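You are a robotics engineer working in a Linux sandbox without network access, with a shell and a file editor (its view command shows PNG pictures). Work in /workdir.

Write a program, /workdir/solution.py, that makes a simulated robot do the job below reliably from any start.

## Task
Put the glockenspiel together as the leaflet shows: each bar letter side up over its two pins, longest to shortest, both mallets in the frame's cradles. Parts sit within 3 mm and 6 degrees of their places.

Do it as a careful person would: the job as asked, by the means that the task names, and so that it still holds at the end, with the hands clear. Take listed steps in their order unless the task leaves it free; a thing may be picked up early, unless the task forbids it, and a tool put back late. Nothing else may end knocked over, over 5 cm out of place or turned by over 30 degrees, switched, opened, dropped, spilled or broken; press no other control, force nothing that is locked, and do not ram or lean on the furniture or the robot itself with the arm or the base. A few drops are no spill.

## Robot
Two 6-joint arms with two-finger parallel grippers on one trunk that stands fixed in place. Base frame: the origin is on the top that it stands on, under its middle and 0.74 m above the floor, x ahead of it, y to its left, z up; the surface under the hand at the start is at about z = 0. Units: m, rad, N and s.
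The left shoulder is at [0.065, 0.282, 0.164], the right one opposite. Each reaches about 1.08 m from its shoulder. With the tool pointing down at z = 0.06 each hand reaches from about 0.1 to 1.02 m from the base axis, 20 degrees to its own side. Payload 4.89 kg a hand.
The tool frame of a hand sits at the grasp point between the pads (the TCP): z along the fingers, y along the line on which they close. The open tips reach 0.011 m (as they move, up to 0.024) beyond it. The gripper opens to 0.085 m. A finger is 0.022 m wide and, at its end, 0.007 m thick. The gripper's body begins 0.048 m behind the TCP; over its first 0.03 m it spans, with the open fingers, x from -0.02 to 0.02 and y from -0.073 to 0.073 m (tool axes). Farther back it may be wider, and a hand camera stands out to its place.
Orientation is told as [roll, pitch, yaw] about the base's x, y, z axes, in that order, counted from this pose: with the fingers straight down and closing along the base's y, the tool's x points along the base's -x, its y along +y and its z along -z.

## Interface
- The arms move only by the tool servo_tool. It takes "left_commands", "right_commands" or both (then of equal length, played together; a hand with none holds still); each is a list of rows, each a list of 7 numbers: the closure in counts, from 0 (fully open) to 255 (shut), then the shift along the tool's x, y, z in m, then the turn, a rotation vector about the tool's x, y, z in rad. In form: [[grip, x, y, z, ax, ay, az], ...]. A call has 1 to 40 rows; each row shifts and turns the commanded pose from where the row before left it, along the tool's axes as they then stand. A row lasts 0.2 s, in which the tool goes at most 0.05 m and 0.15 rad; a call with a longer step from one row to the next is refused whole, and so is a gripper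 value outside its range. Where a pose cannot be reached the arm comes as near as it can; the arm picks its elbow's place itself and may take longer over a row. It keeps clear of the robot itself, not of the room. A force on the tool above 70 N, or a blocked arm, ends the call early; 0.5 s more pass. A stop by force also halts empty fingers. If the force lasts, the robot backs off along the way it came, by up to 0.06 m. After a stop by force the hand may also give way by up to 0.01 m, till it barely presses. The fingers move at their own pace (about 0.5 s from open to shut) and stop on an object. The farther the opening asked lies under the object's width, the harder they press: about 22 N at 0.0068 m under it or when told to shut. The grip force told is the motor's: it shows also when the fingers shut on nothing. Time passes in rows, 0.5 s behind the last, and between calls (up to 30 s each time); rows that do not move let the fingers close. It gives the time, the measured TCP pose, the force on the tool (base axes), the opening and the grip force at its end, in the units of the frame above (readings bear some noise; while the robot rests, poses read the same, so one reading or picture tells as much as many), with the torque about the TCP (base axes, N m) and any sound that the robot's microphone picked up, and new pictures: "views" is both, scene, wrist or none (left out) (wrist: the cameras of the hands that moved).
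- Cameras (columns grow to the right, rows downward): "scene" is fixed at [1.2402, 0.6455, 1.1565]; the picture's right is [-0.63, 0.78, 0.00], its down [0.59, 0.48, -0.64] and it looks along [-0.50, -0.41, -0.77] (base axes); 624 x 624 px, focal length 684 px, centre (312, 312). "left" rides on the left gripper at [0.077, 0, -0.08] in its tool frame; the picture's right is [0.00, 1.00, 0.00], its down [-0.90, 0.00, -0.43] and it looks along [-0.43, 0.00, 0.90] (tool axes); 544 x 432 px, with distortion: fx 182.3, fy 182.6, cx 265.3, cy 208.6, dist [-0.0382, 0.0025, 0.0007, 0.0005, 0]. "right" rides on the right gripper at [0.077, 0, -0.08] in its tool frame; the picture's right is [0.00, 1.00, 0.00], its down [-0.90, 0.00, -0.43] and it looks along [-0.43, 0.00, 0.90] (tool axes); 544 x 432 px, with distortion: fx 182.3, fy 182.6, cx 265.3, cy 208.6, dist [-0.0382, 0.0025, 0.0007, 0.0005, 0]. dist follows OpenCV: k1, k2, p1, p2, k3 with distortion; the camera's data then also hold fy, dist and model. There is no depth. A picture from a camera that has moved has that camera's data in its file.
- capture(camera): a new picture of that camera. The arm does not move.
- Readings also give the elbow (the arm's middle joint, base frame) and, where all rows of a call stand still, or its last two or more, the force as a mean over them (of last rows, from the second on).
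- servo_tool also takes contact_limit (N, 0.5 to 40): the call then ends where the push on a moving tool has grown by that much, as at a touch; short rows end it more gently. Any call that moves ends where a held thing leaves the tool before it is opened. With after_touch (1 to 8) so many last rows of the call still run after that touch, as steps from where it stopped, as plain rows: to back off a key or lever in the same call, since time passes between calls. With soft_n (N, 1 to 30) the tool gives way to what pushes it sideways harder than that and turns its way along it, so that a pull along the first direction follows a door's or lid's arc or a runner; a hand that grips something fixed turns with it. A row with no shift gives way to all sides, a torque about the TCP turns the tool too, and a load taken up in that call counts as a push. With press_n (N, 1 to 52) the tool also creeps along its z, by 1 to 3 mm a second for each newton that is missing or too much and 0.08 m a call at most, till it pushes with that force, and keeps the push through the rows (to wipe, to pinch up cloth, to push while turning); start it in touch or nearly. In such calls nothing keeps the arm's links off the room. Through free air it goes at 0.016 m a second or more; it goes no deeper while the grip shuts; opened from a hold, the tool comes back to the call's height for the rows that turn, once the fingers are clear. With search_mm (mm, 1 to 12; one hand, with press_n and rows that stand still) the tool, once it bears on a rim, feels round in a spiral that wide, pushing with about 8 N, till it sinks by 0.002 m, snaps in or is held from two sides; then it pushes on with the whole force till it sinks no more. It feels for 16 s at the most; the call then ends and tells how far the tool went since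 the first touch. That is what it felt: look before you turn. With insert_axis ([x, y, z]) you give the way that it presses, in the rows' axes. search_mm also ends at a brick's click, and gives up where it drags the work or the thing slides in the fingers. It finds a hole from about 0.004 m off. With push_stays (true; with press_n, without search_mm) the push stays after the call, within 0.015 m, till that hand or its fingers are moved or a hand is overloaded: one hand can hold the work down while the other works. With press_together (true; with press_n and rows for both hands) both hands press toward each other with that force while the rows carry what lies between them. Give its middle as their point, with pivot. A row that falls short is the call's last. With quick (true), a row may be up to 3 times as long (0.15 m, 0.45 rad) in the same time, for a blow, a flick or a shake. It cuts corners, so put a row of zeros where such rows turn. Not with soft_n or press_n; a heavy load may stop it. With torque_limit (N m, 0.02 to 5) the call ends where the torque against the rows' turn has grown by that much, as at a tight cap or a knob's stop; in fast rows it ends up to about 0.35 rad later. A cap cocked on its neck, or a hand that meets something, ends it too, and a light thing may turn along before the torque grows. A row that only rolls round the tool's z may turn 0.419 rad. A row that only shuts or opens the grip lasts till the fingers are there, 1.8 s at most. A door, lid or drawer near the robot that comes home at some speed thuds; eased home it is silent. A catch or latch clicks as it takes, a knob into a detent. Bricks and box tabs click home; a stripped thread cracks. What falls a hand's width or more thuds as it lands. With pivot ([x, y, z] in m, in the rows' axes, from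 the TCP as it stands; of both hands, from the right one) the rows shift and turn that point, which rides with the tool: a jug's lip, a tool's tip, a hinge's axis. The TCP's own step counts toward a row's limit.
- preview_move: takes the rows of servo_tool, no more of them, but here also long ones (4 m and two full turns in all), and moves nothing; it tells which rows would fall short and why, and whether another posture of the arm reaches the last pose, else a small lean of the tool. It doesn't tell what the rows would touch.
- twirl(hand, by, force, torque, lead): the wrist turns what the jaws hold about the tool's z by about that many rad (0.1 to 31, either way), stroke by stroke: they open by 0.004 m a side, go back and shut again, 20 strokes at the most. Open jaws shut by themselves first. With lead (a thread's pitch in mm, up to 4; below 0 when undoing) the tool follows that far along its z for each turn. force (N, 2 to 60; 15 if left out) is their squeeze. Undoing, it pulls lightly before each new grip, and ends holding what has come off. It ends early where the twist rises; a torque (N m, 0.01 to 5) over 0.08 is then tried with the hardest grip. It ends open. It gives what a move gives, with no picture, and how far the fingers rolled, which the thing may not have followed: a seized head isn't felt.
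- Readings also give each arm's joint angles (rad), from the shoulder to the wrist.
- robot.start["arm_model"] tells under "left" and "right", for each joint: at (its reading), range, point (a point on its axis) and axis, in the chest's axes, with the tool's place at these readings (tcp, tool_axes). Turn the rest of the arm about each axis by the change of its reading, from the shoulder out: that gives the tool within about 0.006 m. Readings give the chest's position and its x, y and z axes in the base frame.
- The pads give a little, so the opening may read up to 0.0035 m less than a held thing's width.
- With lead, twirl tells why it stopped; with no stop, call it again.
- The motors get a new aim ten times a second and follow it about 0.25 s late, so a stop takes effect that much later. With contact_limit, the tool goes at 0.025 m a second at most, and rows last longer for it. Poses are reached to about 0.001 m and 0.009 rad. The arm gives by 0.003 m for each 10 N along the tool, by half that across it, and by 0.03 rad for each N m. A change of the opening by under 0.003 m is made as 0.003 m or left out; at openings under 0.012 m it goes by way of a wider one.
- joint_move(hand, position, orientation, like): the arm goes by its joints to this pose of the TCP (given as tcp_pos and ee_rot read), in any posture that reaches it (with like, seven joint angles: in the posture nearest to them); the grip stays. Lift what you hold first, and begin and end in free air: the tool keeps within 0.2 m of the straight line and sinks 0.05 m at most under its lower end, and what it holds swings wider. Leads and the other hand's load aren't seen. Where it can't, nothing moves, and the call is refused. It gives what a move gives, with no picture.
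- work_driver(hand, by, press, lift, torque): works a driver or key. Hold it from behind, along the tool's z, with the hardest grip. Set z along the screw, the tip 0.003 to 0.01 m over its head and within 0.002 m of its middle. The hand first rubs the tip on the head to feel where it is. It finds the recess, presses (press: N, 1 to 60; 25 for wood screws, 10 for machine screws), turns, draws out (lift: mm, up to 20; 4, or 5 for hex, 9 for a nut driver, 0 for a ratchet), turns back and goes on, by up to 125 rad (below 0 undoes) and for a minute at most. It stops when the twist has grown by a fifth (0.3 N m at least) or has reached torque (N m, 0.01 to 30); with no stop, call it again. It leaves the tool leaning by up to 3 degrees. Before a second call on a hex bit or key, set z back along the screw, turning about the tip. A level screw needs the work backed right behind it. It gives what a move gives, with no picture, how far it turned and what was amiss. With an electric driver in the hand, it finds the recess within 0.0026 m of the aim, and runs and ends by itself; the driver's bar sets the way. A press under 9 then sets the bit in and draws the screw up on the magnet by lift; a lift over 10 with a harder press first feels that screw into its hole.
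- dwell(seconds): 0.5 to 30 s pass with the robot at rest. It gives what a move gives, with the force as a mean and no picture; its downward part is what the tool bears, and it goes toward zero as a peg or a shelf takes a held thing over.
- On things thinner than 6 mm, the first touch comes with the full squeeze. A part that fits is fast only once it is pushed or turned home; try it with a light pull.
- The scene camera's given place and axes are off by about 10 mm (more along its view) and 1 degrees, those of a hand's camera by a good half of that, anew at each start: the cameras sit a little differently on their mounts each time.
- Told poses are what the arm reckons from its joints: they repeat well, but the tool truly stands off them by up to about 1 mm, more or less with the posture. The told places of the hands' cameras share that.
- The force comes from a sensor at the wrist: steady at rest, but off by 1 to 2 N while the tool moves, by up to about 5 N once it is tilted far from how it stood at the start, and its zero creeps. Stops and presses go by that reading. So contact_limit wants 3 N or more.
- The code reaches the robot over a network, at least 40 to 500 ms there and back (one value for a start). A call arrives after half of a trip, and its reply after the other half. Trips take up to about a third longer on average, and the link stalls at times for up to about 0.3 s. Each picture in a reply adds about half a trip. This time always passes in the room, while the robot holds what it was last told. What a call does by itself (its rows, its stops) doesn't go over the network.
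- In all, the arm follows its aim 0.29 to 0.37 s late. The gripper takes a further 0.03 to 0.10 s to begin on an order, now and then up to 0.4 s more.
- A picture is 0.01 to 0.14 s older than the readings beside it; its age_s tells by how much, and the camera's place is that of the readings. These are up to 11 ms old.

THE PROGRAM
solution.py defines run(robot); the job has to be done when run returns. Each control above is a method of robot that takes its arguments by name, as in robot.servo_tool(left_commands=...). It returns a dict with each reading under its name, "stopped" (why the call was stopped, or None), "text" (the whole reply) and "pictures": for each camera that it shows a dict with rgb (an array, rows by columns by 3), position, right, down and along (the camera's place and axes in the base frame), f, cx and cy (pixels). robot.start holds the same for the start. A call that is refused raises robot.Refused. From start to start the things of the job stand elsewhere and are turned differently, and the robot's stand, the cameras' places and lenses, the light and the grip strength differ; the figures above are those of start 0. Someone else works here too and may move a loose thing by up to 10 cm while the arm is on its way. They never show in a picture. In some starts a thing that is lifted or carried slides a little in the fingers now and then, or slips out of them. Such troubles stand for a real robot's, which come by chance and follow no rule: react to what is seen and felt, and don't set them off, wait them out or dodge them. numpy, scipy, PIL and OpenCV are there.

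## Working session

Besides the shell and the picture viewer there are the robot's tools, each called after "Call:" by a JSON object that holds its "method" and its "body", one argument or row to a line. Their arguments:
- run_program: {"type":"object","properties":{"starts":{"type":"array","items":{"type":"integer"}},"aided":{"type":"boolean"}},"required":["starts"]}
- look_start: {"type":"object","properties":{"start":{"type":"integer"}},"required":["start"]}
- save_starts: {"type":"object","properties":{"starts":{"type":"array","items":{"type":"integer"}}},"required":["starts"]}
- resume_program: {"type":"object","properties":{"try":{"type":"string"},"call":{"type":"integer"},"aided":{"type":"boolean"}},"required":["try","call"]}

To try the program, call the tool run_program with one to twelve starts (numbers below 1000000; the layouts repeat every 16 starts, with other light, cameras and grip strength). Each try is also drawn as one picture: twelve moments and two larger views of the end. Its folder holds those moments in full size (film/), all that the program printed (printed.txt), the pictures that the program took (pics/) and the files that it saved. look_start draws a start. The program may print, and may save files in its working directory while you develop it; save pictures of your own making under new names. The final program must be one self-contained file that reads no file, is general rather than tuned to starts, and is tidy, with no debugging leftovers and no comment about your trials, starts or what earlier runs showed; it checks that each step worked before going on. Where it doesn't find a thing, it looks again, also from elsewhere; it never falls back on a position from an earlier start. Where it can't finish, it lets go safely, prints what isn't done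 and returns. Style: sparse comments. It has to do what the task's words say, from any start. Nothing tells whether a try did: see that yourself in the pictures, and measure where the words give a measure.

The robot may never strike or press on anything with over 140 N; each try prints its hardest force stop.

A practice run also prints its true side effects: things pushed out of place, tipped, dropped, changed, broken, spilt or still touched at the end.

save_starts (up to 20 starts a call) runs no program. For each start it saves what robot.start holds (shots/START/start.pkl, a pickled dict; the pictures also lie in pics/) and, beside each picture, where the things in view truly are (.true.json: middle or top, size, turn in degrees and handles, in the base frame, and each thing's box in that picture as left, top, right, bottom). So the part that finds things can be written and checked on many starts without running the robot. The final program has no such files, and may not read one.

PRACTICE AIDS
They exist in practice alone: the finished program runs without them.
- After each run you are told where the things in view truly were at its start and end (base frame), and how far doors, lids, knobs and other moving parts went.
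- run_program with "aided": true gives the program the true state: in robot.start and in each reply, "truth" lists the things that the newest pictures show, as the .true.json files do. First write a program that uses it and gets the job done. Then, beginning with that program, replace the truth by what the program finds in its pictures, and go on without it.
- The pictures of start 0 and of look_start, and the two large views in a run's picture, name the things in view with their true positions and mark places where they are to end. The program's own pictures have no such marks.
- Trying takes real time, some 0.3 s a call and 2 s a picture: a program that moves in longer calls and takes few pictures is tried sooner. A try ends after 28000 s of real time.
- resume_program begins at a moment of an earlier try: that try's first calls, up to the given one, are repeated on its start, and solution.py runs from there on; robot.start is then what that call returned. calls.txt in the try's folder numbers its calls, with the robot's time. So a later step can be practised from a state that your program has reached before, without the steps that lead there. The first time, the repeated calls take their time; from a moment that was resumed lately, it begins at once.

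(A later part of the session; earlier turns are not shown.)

View /workdir/v/s0big.png

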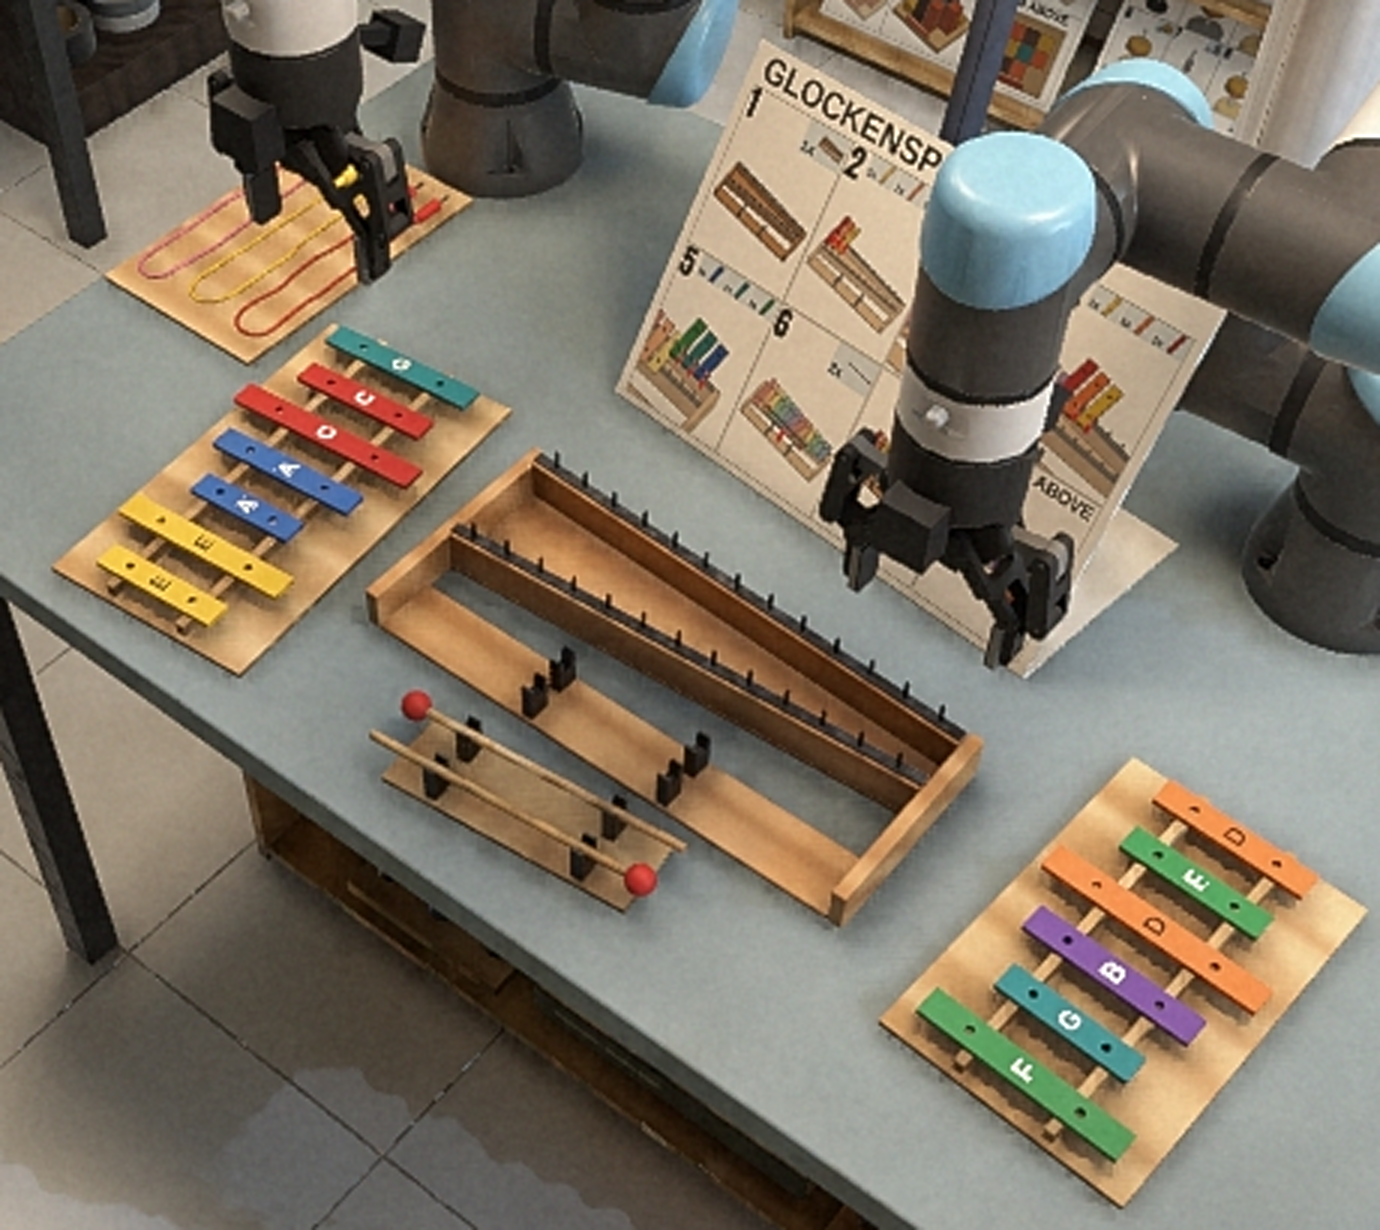

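View /workdir/v/scene0.png

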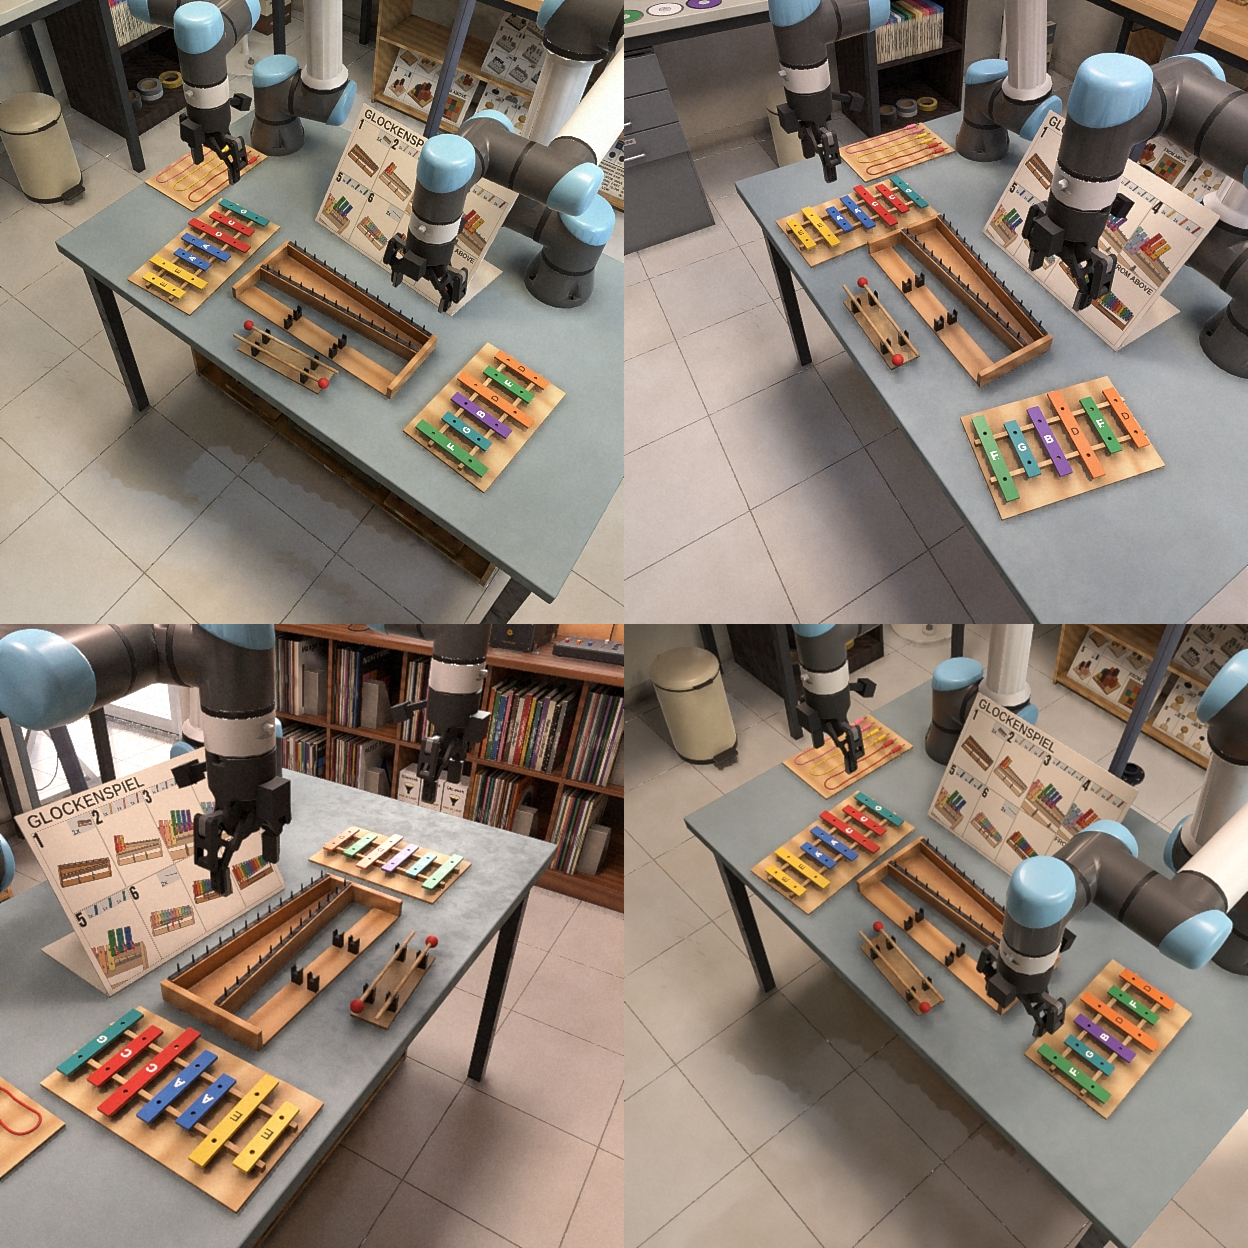

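View /workdir/v/scene1.png

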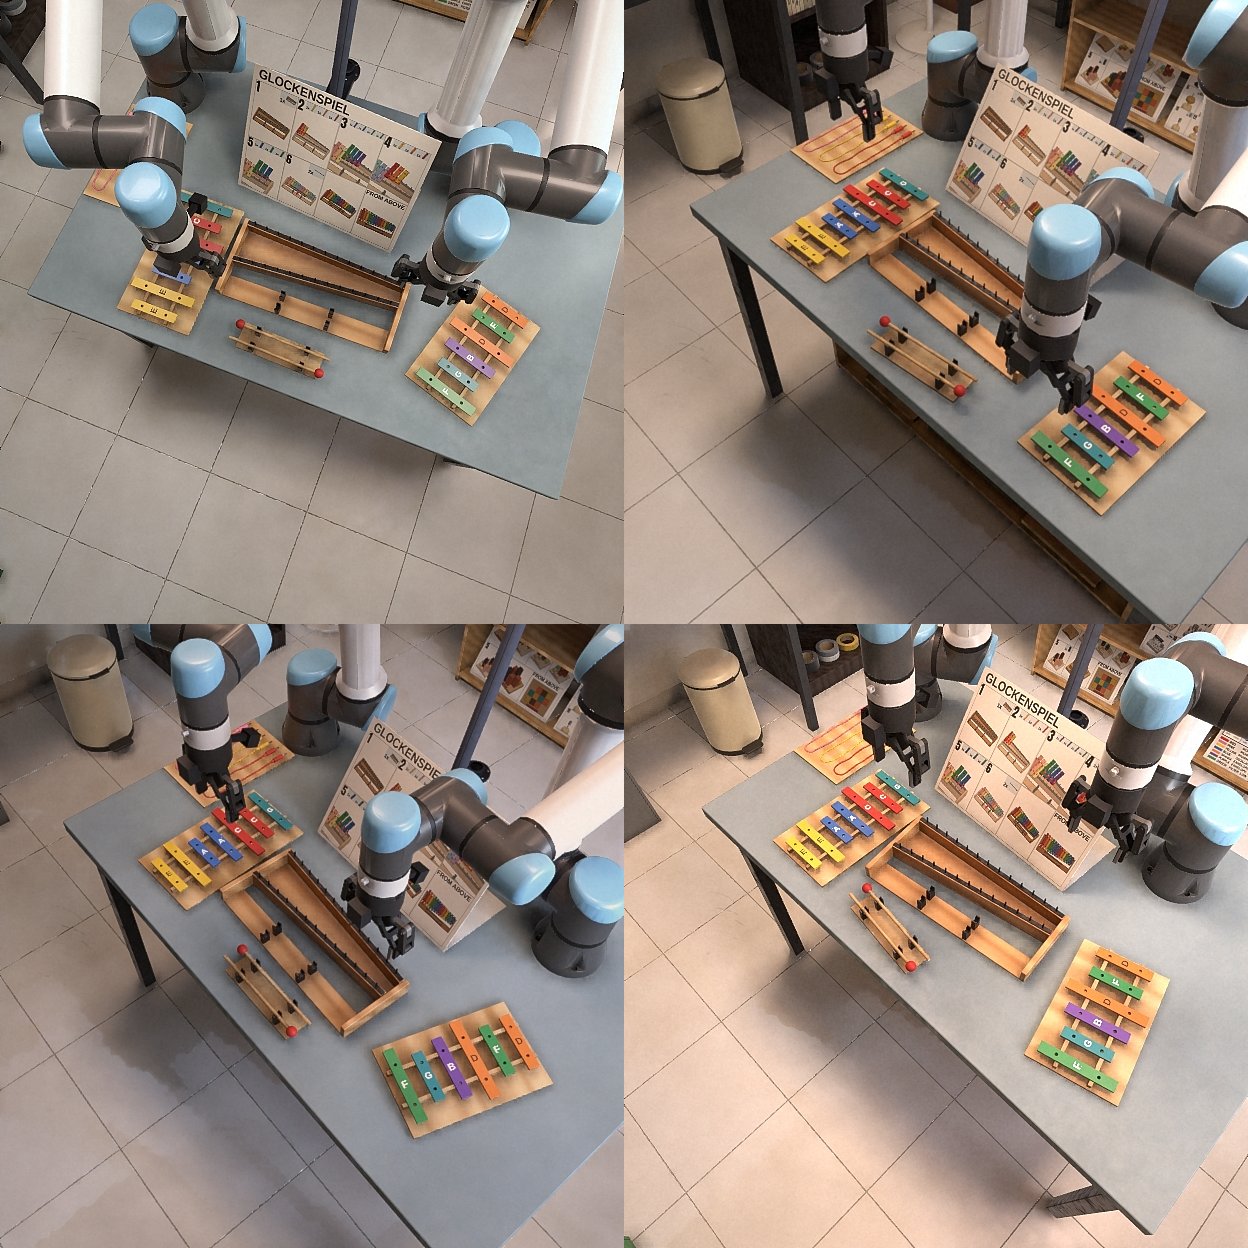

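View /workdir/v/scene2.png

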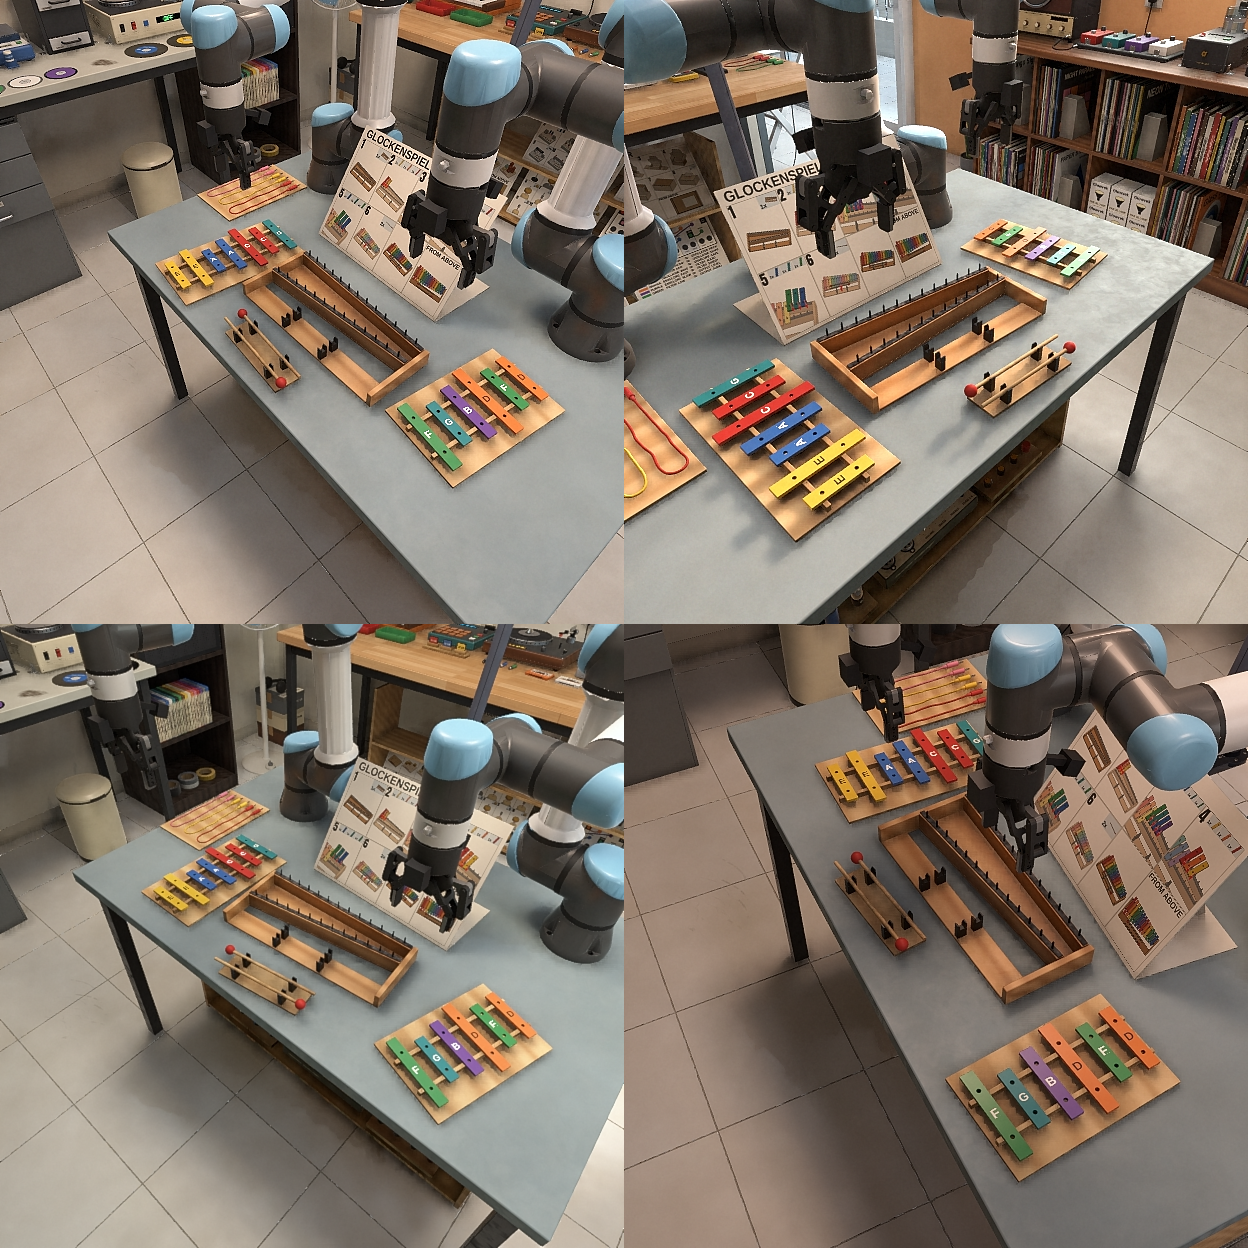

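View /workdir/v/scene3.png

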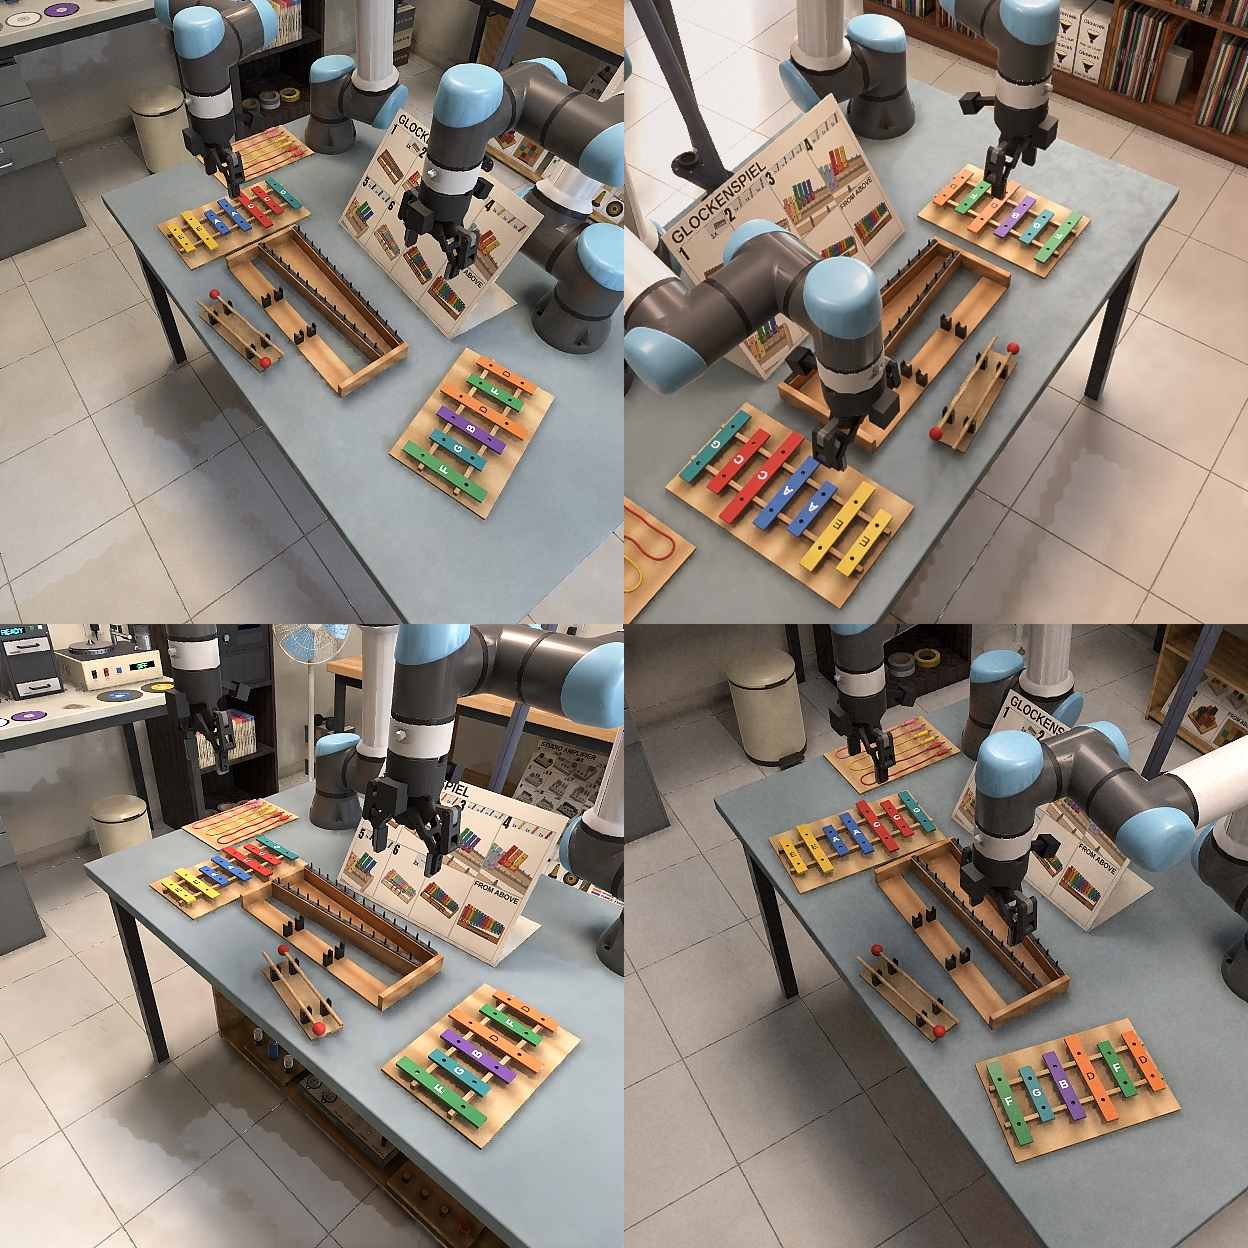

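```bash
cd /workdir; python3 -c "
import json,pickle,numpy as np
for s in range(16):
    th={}
    T=json.load(open(f'shots/{s}/pics/000_scene.true.json'))['things']
    st=pickle.load(open(f'shots/{s}/start.pkl','rb'))
    print(s,len(T),'L',st['left_tcp_pos'],st['left_ee_rot'],'R',st['right_tcp_pos'],st['right_ee_rot'],'cam',st['pictures']['scene']['position'],st['pictures']['scene']['f'],st['pictures']['left']['f'],st['pictures']['right']['f'])
    for t in T:
        if s<2 or t['name'] in ('glockenspiel frame','long red tone bar','long orange tone bar','red-headed mallet') or 'tone bar' not in t['name']: print('    ',t['name'],t['centre'],t['size'],t['yaw'],t['tilt'])
"
```

```text
0 16 L [0.511, 0.3014, 0.2791] [0.0, 0.0, 0.0] R [0.5436, -0.1408, 0.3398] [0.0, 0.0, -0.002] cam [1.2402 0.6455 1.1565] 683.8 182.3 182.3
     glockenspiel frame [0.464, 0.093, 0.031] [0.424, 0.192, 0.061] 90.0 0
     long red tone bar [0.451, -0.264, 0.023] [0.022, 0.173, 0.006] -175.0 0
     long orange tone bar [0.441, 0.467, 0.023] [0.022, 0.164, 0.006] 176.0 0
     long yellow tone bar [0.595, -0.251, 0.023] [0.022, 0.154, 0.006] -175.0 0
     long green tone bar [0.584, 0.457, 0.023] [0.022, 0.15, 0.006] 176.0 0
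     long teal tone bar [0.356, -0.272, 0.023] [0.022, 0.142, 0.006] -175.0 0
     long blue tone bar [0.499, -0.26, 0.023] [0.022, 0.134, 0.006] -175.0 0
     long purple tone bar [0.488, 0.463, 0.023] [0.022, 0.126, 0.006] 176.0 0
     short red tone bar [0.404, -0.268, 0.023] [0.022, 0.123, 0.006] -175.0 0
     short orange tone bar [0.345, 0.474, 0.023] [0.022, 0.116, 0.006] 176.0 0
     short yellow tone bar [0.643, -0.247, 0.023] [0.022, 0.109, 0.006] -175.0 0
     short green tone bar [0.393, 0.47, 0.023] [0.022, 0.106, 0.006] 176.0 0
     short teal tone bar [0.536, 0.46, 0.023] [0.022, 0.1, 0.006] 176.0 0
     short blue tone bar [0.547, -0.256, 0.023] [0.022, 0.095, 0.006] -175.0 0
     red-headed mallet [0.638, 0.086, 0.031] [0.23, 0.022, 0.022] 96.0 12
     red-headed mallet [0.601, 0.083, 0.031] [0.23, 0.022, 0.022] -84.0 12
1 16 L [0.4838, 0.2841, 0.2914] [0.0, 0.0, 0.0] R [0.6193, -0.2057, 0.2535] [-0.002, 0.0, 0.002] cam [0.9335 0.6315 0.8375] 543.3 182.3 182.3
     glockenspiel frame [0.448, 0.013, 0.031] [0.424, 0.192, 0.061] 90.0 0
     long red tone bar [0.455, -0.32, 0.023] [0.022, 0.173, 0.006] -178.0 0
     long orange tone bar [0.473, 0.389, 0.023] [0.022, 0.164, 0.006] 165.0 0
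     long yellow tone bar [0.599, -0.316, 0.023] [0.022, 0.154, 0.006] -178.0 0
     long green tone bar [0.612, 0.352, 0.023] [0.022, 0.15, 0.006] 165.0 0
     long teal tone bar [0.359, -0.322, 0.023] [0.022, 0.142, 0.006] -178.0 0
     long blue tone bar [0.503, -0.318, 0.023] [0.022, 0.134, 0.006] -178.0 0
     long purple tone bar [0.519, 0.377, 0.023] [0.022, 0.126, 0.006] 165.0 0
     short red tone bar [0.407, -0.321, 0.023] [0.022, 0.123, 0.006] -178.0 0
     short orange tone bar [0.38, 0.414, 0.023] [0.022, 0.116, 0.006] 165.0 0
     short yellow tone bar [0.647, -0.315, 0.023] [0.022, 0.109, 0.006] -178.0 0
     short green tone bar [0.426, 0.402, 0.023] [0.022, 0.106, 0.006] 165.0 0
     short teal tone bar [0.566, 0.364, 0.023] [0.022, 0.1, 0.006] 165.0 0
     short blue tone bar [0.551, -0.317, 0.023] [0.022, 0.095, 0.006] -178.0 0
     red-headed mallet [0.646, 0.006, 0.031] [0.23, 0.022, 0.022] 89.0 12
     red-headed mallet [0.609, 0.006, 0.031] [0.23, 0.022, 0.022] -91.0 12
2 16 L [0.5947, 0.2176, 0.2752] [0.0, 0.0, 0.0] R [0.5296, -0.1855, 0.2953] [0.0, 0.0, 0.0] cam [ 0.9628 -0.6887  0.6846] 656.0 182.3 182.3
     glockenspiel frame [0.449, 0.015, 0.031] [0.424, 0.192, 0.061] 89.0 0
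     long red tone bar [0.456, -0.318, 0.023] [0.022, 0.173, 0.006] -179.0 0
     long orange tone bar [0.41, 0.386, 0.023] [0.022, 0.164, 0.006] 180.0 0
     red-headed mallet [0.651, 0.045, 0.031] [0.23, 0.022, 0.022] 95.0 12
     red-headed mallet [0.614, 0.043, 0.031] [0.23, 0.022, 0.022] -85.0 12
3 16 L [0.6571, 0.303, 0.296] [0.0, 0.0, 0.0] R [0.5388, -0.2548, 0.3544] [0.0, 0.0, 0.0] cam [1.1163 0.599  1.2245] 727.5 182.3 182.3
     glockenspiel frame [0.449, -0.012, 0.031] [0.424, 0.192, 0.061] 90.0 0
     long red tone bar [0.457, -0.355, 0.023] [0.022, 0.173, 0.006] -174.0 0
     long orange tone bar [0.397, 0.366, 0.023] [0.022, 0.164, 0.006] -176.0 0
     red-headed mallet [0.636, -0.005, 0.031] [0.23, 0.022, 0.022] 84.0 12
     red-headed mallet [0.599, -0.001, 0.031] [0.23, 0.022, 0.022] -96.0 12
4 16 L [0.4484, 0.3368, 0.267] [0.0, 0.0, 0.0] R [0.5536, -0.0919, 0.2503] [0.002, -0.001, 0.0] cam [0.7742 0.2308 1.1399] 496.2 182.3 182.3
     glockenspiel frame [0.438, 0.115, 0.031] [0.424, 0.192, 0.061] 91.0 0
     long red tone bar [0.44, -0.208, 0.023] [0.022, 0.173, 0.006] 180.0 0
     long orange tone bar [0.43, 0.52, 0.023] [0.022, 0.164, 0.006] 162.0 0
     red-headed mallet [0.63, 0.095, 0.031] [0.23, 0.022, 0.022] 89.0 12
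     red-headed mallet [0.593, 0.096, 0.031] [0.23, 0.022, 0.022] -91.0 12
5 16 L [0.6809, 0.3698, 0.2796] [0.0, 0.001, 0.0] R [0.5194, -0.2137, 0.3301] [0.0, 0.0, 0.0] cam [1.1819 0.6959 1.1044] 747.8 182.3 182.3
     glockenspiel frame [0.444, 0.023, 0.031] [0.424, 0.192, 0.061] 89.0 0
     long red tone bar [0.419, -0.306, 0.023] [0.022, 0.173, 0.006] -178.0 0
     long orange tone bar [0.466, 0.41, 0.023] [0.022, 0.164, 0.006] 178.0 0
     red-headed mallet [0.652, 0.079, 0.031] [0.23, 0.022, 0.022] 97.0 12
     red-headed mallet [0.615, 0.075, 0.031] [0.23, 0.022, 0.022] -83.0 12
6 16 L [0.4957, 0.2628, 0.2853] [0.0, 0.004, 0.0] R [0.5534, -0.0894, 0.3528] [0.0, 0.0, 0.0] cam [1.0037 0.7167 1.282 ] 728.7 182.3 182.3
     glockenspiel frame [0.458, 0.07, 0.031] [0.424, 0.192, 0.061] 88.0 0
     long red tone bar [0.41, -0.263, 0.023] [0.022, 0.173, 0.006] -178.0 0
     long orange tone bar [0.407, 0.473, 0.023] [0.022, 0.164, 0.006] 162.0 0
     red-headed mallet [0.637, 0.11, 0.031] [0.23, 0.022, 0.022] 89.0 12
     red-headed mallet [0.6, 0.11, 0.031] [0.23, 0.022, 0.022] -91.0 12
7 16 L [0.351, 0.3202, 0.287] [0.0, 0.0, 0.0] R [0.4735, -0.0311, 0.2959] [-0.002, 0.0, -0.004] cam [0.9374 0.5208 0.9651] 527.6 182.3 182.3
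     glockenspiel frame [0.434, 0.126, 0.031] [0.424, 0.192, 0.061] 96.0 0
     long red tone bar [0.426, -0.208, 0.023] [0.022, 0.173, 0.006] 179.0 0
     long orange tone bar [0.434, 0.492, 0.023] [0.022, 0.164, 0.006] -166.0 0
     red-headed mallet [0.635, 0.068, 0.031] [0.23, 0.022, 0.022] 83.0 12
     red-headed mallet [0.598, 0.072, 0.031] [0.23, 0.022, 0.022] -97.0 12
8 16 L [0.4774, 0.2963, 0.3403] [-0.002, -0.002, 0.003] R [0.5243, -0.1994, 0.2899] [0.002, 0.0, 0.0] cam [0.9989 0.6312 0.8386] 512.1 182.3 182.3
     glockenspiel frame [0.458, 0.046, 0.031] [0.424, 0.192, 0.061] 91.0 0
     long red tone bar [0.459, -0.287, 0.023] [0.022, 0.173, 0.006] 175.0 0
     long orange tone bar [0.379, 0.395, 0.023] [0.022, 0.164, 0.006] 173.0 0
     red-headed mallet [0.652, 0.017, 0.031] [0.23, 0.022, 0.022] 87.0 12
     red-headed mallet [0.615, 0.019, 0.031] [0.23, 0.022, 0.022] -93.0 12
9 16 L [0.3779, 0.2868, 0.3061] [0.0, 0.0, 0.0] R [0.5372, -0.1609, 0.3488] [0.0, 0.0, 0.0] cam [ 1.046  -0.5419  0.6747] 586.3 182.3 182.3
     glockenspiel frame [0.434, 0.077, 0.031] [0.424, 0.192, 0.061] 85.0 0
     long red tone bar [0.397, -0.268, 0.023] [0.022, 0.173, 0.006] 179.0 0
     long orange tone bar [0.358, 0.459, 0.023] [0.022, 0.164, 0.006] -174.0 0
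     red-headed mallet [0.651, 0.086, 0.031] [0.23, 0.022, 0.022] 85.0 12
     red-headed mallet [0.614, 0.089, 0.031] [0.23, 0.022, 0.022] -95.0 12
10 16 L [0.5115, 0.2309, 0.2835] [0.0, -0.002, 0.002] R [0.6229, -0.3579, 0.3562] [-0.003, -0.002, 0.002] cam [1.0756 0.4884 0.8343] 502.9 182.3 182.3
     glockenspiel frame [0.45, -0.025, 0.031] [0.424, 0.192, 0.061] 95.0 0
     long red tone bar [0.415, -0.365, 0.023] [0.022, 0.173, 0.006] 180.0 0
     long orange tone bar [0.469, 0.377, 0.023] [0.022, 0.164, 0.006] 162.0 0
     red-headed mallet [0.653, -0.02, 0.031] [0.23, 0.022, 0.022] 98.0 12
     red-headed mallet [0.617, -0.025, 0.031] [0.23, 0.022, 0.022] -82.0 12
11 16 L [0.519, 0.2134, 0.3211] [0.0, 0.0, 0.0] R [0.5376, -0.1624, 0.2694] [0.0, 0.0, -0.002] cam [0.9544 0.9017 1.1143] 857.2 182.3 182.3
     glockenspiel frame [0.441, 0.036, 0.031] [0.424, 0.192, 0.061] 94.0 0
     long red tone bar [0.365, -0.321, 0.023] [0.022, 0.173, 0.006] 179.0 0
     long orange tone bar [0.488, 0.406, 0.023] [0.022, 0.164, 0.006] -174.0 0
     red-headed mallet [0.637, -0.01, 0.031] [0.23, 0.022, 0.022] 97.0 12
     red-headed mallet [0.6, -0.014, 0.031] [0.23, 0.022, 0.022] -83.0 12
12 16 L [0.3835, 0.28, 0.2759] [-0.002, -0.002, 0.0] R [0.5494, -0.1153, 0.2549] [0.0, 0.0, -0.002] cam [0.8976 0.6735 0.8777] 536.1 182.3 182.3
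     glockenspiel frame [0.464, 0.073, 0.031] [0.424, 0.192, 0.061] 91.0 0
     long red tone bar [0.417, -0.269, 0.023] [0.022, 0.173, 0.006] 180.0 0
     long orange tone bar [0.369, 0.463, 0.023] [0.022, 0.164, 0.006] -163.0 0
     red-headed mallet [0.653, 0.049, 0.031] [0.23, 0.022, 0.022] 99.0 12
     red-headed mallet [0.617, 0.044, 0.031] [0.23, 0.022, 0.022] -81.0 12
13 16 L [0.5499, 0.1114, 0.3094] [0.0, 0.002, 0.002] R [0.6045, -0.3591, 0.2505] [0.0, 0.0, 0.0] cam [ 0.9863 -0.7789  1.1854] 842.5 182.3 182.3
     glockenspiel frame [0.447, -0.057, 0.031] [0.424, 0.192, 0.061] 90.0 0
     long red tone bar [0.432, -0.399, 0.023] [0.022, 0.173, 0.006] -180.0 0
     long orange tone bar [0.422, 0.299, 0.023] [0.022, 0.164, 0.006] 179.0 0
     red-headed mallet [0.639, -0.089, 0.031] [0.23, 0.022, 0.022] 95.0 12
     red-headed mallet [0.603, -0.092, 0.031] [0.23, 0.022, 0.022] -85.0 12
14 16 L [0.5322, 0.1783, 0.3148] [0.0, 0.0, 0.0] R [0.5792, -0.2319, 0.3515] [0.0, 0.0, 0.0] cam [1.0844 0.5848 0.7092] 543.6 182.3 182.3
     glockenspiel frame [0.438, -0.034, 0.031] [0.424, 0.192, 0.061] 88.0 0
     long red tone bar [0.416, -0.37, 0.023] [0.022, 0.173, 0.006] -180.0 0
     long orange tone bar [0.468, 0.35, 0.023] [0.022, 0.164, 0.006] 180.0 0
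     red-headed mallet [0.638, 0.046, 0.031] [0.23, 0.022, 0.022] 75.0 12
     red-headed mallet [0.603, 0.055, 0.031] [0.23, 0.022, 0.022] -105.0 12
15 16 L [0.56, 0.2363, 0.3082] [0.0, 0.0, 0.0] R [0.5388, -0.1568, 0.3237] [0.0, 0.0, 0.0] cam [1.0322 0.7917 1.1565] 773.3 182.3 182.3
     glockenspiel frame [0.445, 0.032, 0.031] [0.424, 0.192, 0.061] 88.0 0
     long red tone bar [0.451, -0.308, 0.023] [0.022, 0.173, 0.006] 174.0 0
     long orange tone bar [0.476, 0.411, 0.023] [0.022, 0.164, 0.006] 165.0 0
     red-headed mallet [0.652, 0.101, 0.031] [0.23, 0.022, 0.022] 99.0 12
     red-headed mallet [0.615, 0.095, 0.031] [0.23, 0.022, 0.022] -81.0 12
```

Call:
{"method": "look_start", "body": {
  "start": 4
}}

```text
time_s: 0.0
left_tcp_pos: [0.4484, 0.3368, 0.267]
left_ee_rot: [0.0, 0.0, 0.0]
left_force: [0.0, 0.0, 0.0]
left_ft_torque: [0.0, 0.0, 0.0]
left_gripper_width: 0.0853
left_finger_force: 0.0
left_joint angles: [-0.133, -0.267, 0.0, 2.005, 1.737, 1.571, -0.133]
left_elbow: [-0.0508, 0.3979, 0.5741]
right_tcp_pos: [0.5536, -0.0919, 0.2503]
right_ee_rot: [0.002, -0.001, 0.0]
right_force: [0.0, 0.0, 0.0]
right_ft_torque: [0.0, 0.0, 0.0]
right_gripper_width: 0.0853
right_finger_force: 0.0
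right_joint angles: [0.358, 0.223, 0.0, 1.569, 1.794, 1.571, 0.358]
right_elbow: [0.1459, -0.3801, 0.5781]
chest position: [-0.0001, 0.0002, 0.1641]
chest axes: [[1.0, 0.0, 0.0], [0.0, 1.0, 0.0], [0.0, 0.0, 1.0]]
pictures: runs/002_start4/pics/000_scene.png, runs/002_start4/pics/000_right.png, runs/002_start4/pics/000_left.png
```

```bash
cd /workdir; python3 -c "
import cv2, numpy as np
im=cv2.imread('shots/4/pics/000_scene.png')
a=cv2.resize(im[55:260,230:440],None,fx=5,fy=5,interpolation=cv2.INTER_CUBIC)
cv2.imwrite('v/leaf.png',a)
"
```

```text
(no output)
```

View /workdir/v/leaf.png

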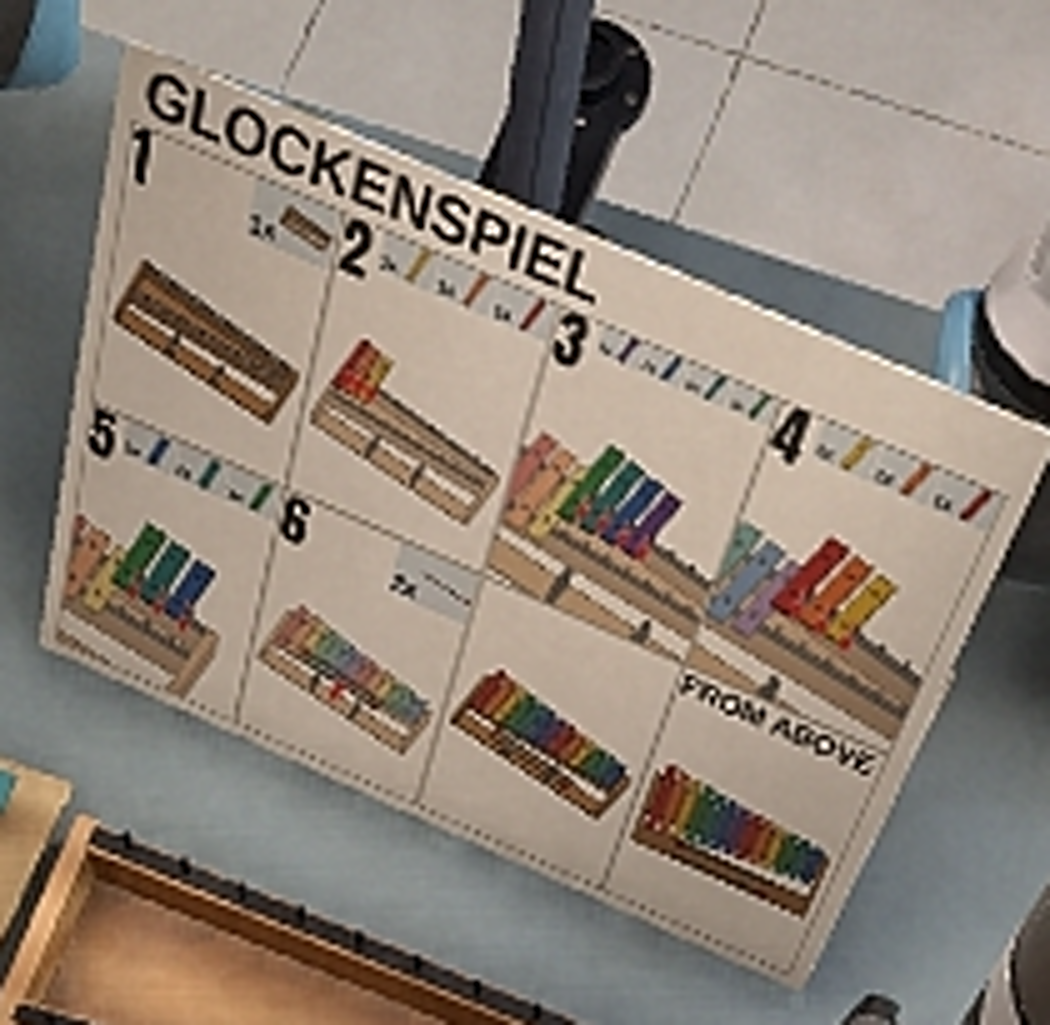

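```bash
cd /workdir; python3 -c "
import cv2, numpy as np
im=cv2.imread('runs/002_start4/pics/000_scene.png')
cv2.imwrite('v/a.png',cv2.resize(im[50:480],None,fx=2,fy=2,interpolation=cv2.INTER_CUBIC))
ims=[cv2.imread(f'shots/{s}/pics/000_{c}.png') for s in (4,2) for c in ('right','left')]
cv2.imwrite('v/b.png',np.vstack([np.hstack(ims[:2]),np.hstack(ims[2:])]))
"; ls runs/002_start4/*
```

```text
000_left.json
000_left.png
000_right.json
000_right.png
000_scene.json
000_scene.png
```

View /workdir/v/a.png

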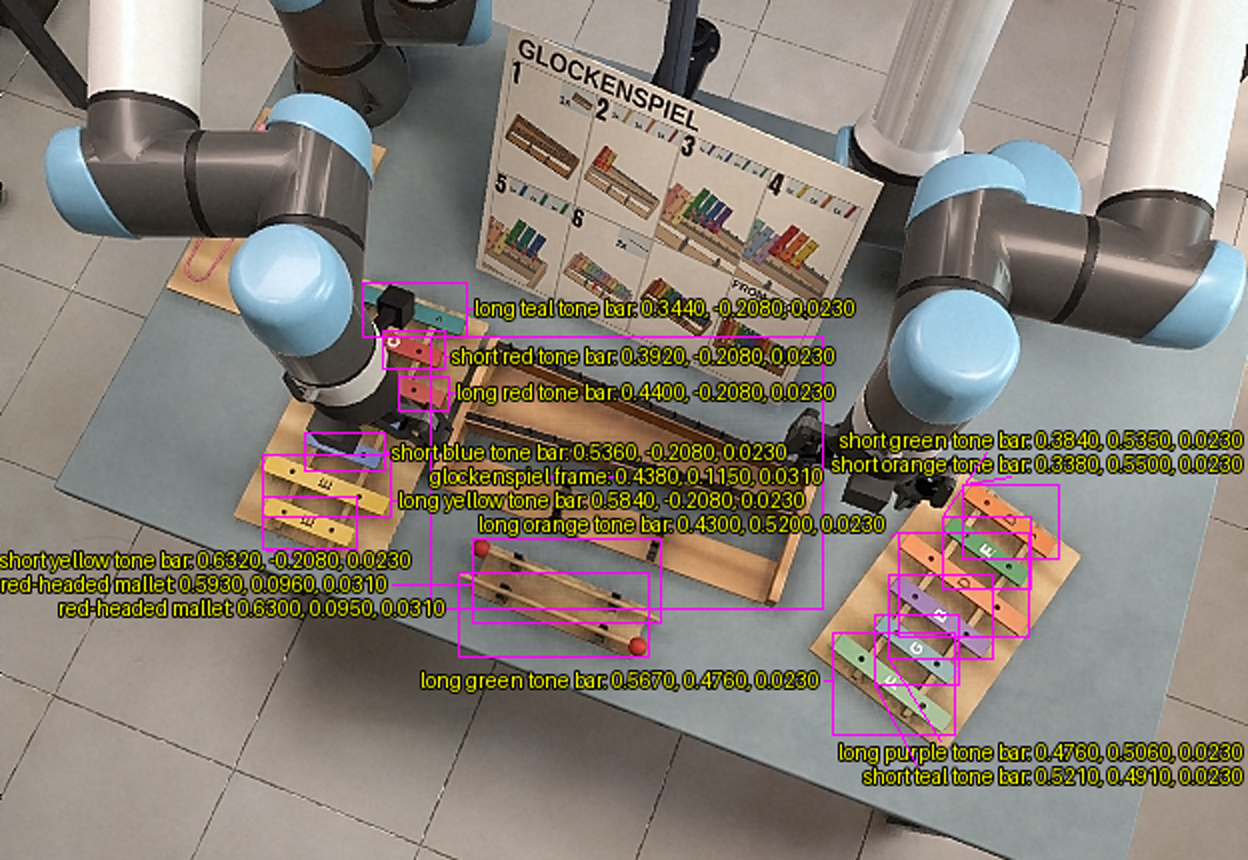

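View /workdir/v/b.png

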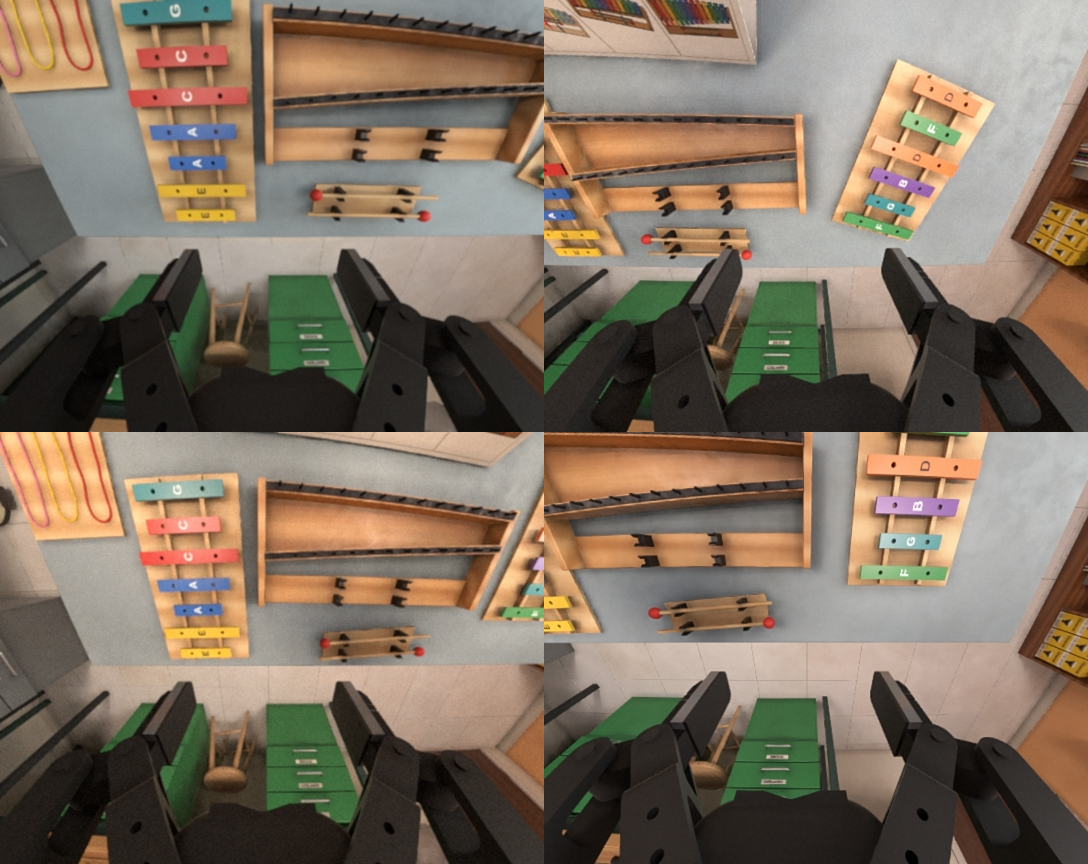

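```bash
mkdir -p /workdir/dev && cd /workdir && cat > dev/base.py <<'EOF'
import pickle
import numpy as np
from scipy.spatial.transform import Rotation as Rot

DOWN = np.diag([-1.0, 1.0, -1.0])

def tool_rot(yaw, pitch=0.0, roll=0.0):
    return Rot.from_euler('xyz', [roll, pitch, yaw]).as_matrix() @ DOWN

class Dev:
    def __init__(self, robot):
        self.robot = robot
        self.r = robot.start
        self.grip = {'left': 0, 'right': 0}
        self.log = []
    def pose(self, h):
        return np.array(self.r[h + '_tcp_pos']), Rot.from_euler('xyz', self.r[h + '_ee_rot']).as_matrix() @ DOWN
    def rows(self, h, p, R, step=0.045, turn=0.14):
        p0, R0 = self.pose(h)
        rv = Rot.from_matrix(R0.T @ R).as_rotvec()
        n = int(max(1, np.ceil(np.linalg.norm(p - p0) / step), np.ceil(np.linalg.norm(rv) / turn)))
        out = []
        for i in range(n):
            Ri = R0 @ Rot.from_rotvec(rv * i / n).as_matrix()
            out.append([self.grip[h], *(Ri.T @ (p - p0) / n), *(rv / n)])
        return [[float(x) for x in r] for r in out]
    def move(self, h, p, R, step=0.045, **kw):
        rows = self.rows(h, np.array(p, float), R, step)
        self.r = self.robot.servo_tool(**{h + '_commands': rows}, views='none', **kw)
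        q, Q = self.pose(h)
        print(h, 'move', np.round(p, 4), 'err', np.round((q - p) * 1000, 1), np.round(Rot.from_matrix(Q @ R.T).as_rotvec(), 3), self.r['stopped'], 't', self.r['time_s'], 'F', self.r[h + '_force'])
    def setgrip(self, h, g, n=3):
        self.grip[h] = g
        self.r = self.robot.servo_tool(**{h + '_commands': [[g, 0, 0, 0, 0, 0, 0]] * n}, views='none')
        print(h, 'grip', g, self.r[h + '_gripper_width'], self.r[h + '_finger_force'], self.r[h+'_force'])
    def snap(self, cam, tag=''):
        r = self.robot.capture(camera=cam)
        self.log.append(dict(tag=tag, cam=cam, pic=r['pictures'][cam], r={k: v for k, v in self.r.items() if k != 'pictures'}, c={k: v for k, v in r.items() if k != 'pictures'}))
        pickle.dump(self.log, open('log.pkl', 'wb'))
        return r
EOF
cat > dev/e1.py <<'EOF'
def run(robot):
    d = Dev(robot)
    T = {t['name']: t for t in robot.start['truth']}
    fx, fy, _ = T['glockenspiel frame']['centre']
    d.move('right', [0.5, -0.3, 0.25], tool_rot(0))
    d.move('left', [0.5, fy + 0.1, 0.25], tool_rot(0))
    r = d.snap('left')
    print(r['text']); print(r.keys())
    for (x, y, z) in [(0.05, 0.1, 0.13), (0.05, -0.0, 0.13), (0.05, -0.1, 0.13), (0.0, -0.1, 0.1), (0.0, 0.1, 0.1), (0.12, 0.05, 0.1), (0.12, -0.05, 0.1), (0.22, 0.0, 0.1)]:
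        d.move('left', [fx + x, fy + y, z], tool_rot(0))
        d.snap('left')
    d.move('left', [0.5, fy, 0.2], tool_rot(0))
    d.move('left', [0.5, fy, 0.2], tool_rot(-1.5))
    d.snap('left')
    d.move('left', [fx - 0.03, fy, 0.1], tool_rot(-1.5))
    d.snap('left')
    d.move('left', [fx + 0.07, fy, 0.1], tool_rot(-1.5))
    d.snap('left')
    d.move('left', [0.5, fy, 0.2], tool_rot(-1.5))
    d.move('left', [0.5, fy + 0.05, 0.2], tool_rot(-2.9))
    d.snap('left')
    d.move('left', [0.38, fy + 0.1, 0.12], tool_rot(-2.9, 0))
    d.snap('left')
    d.snap('scene')
    for g in (60, 120, 150, 170, 180, 190, 220, 255, 0):
        d.setgrip('right', g)
EOF
cat dev/base.py dev/e1.py > solution.py
```

```text
(no output)
```

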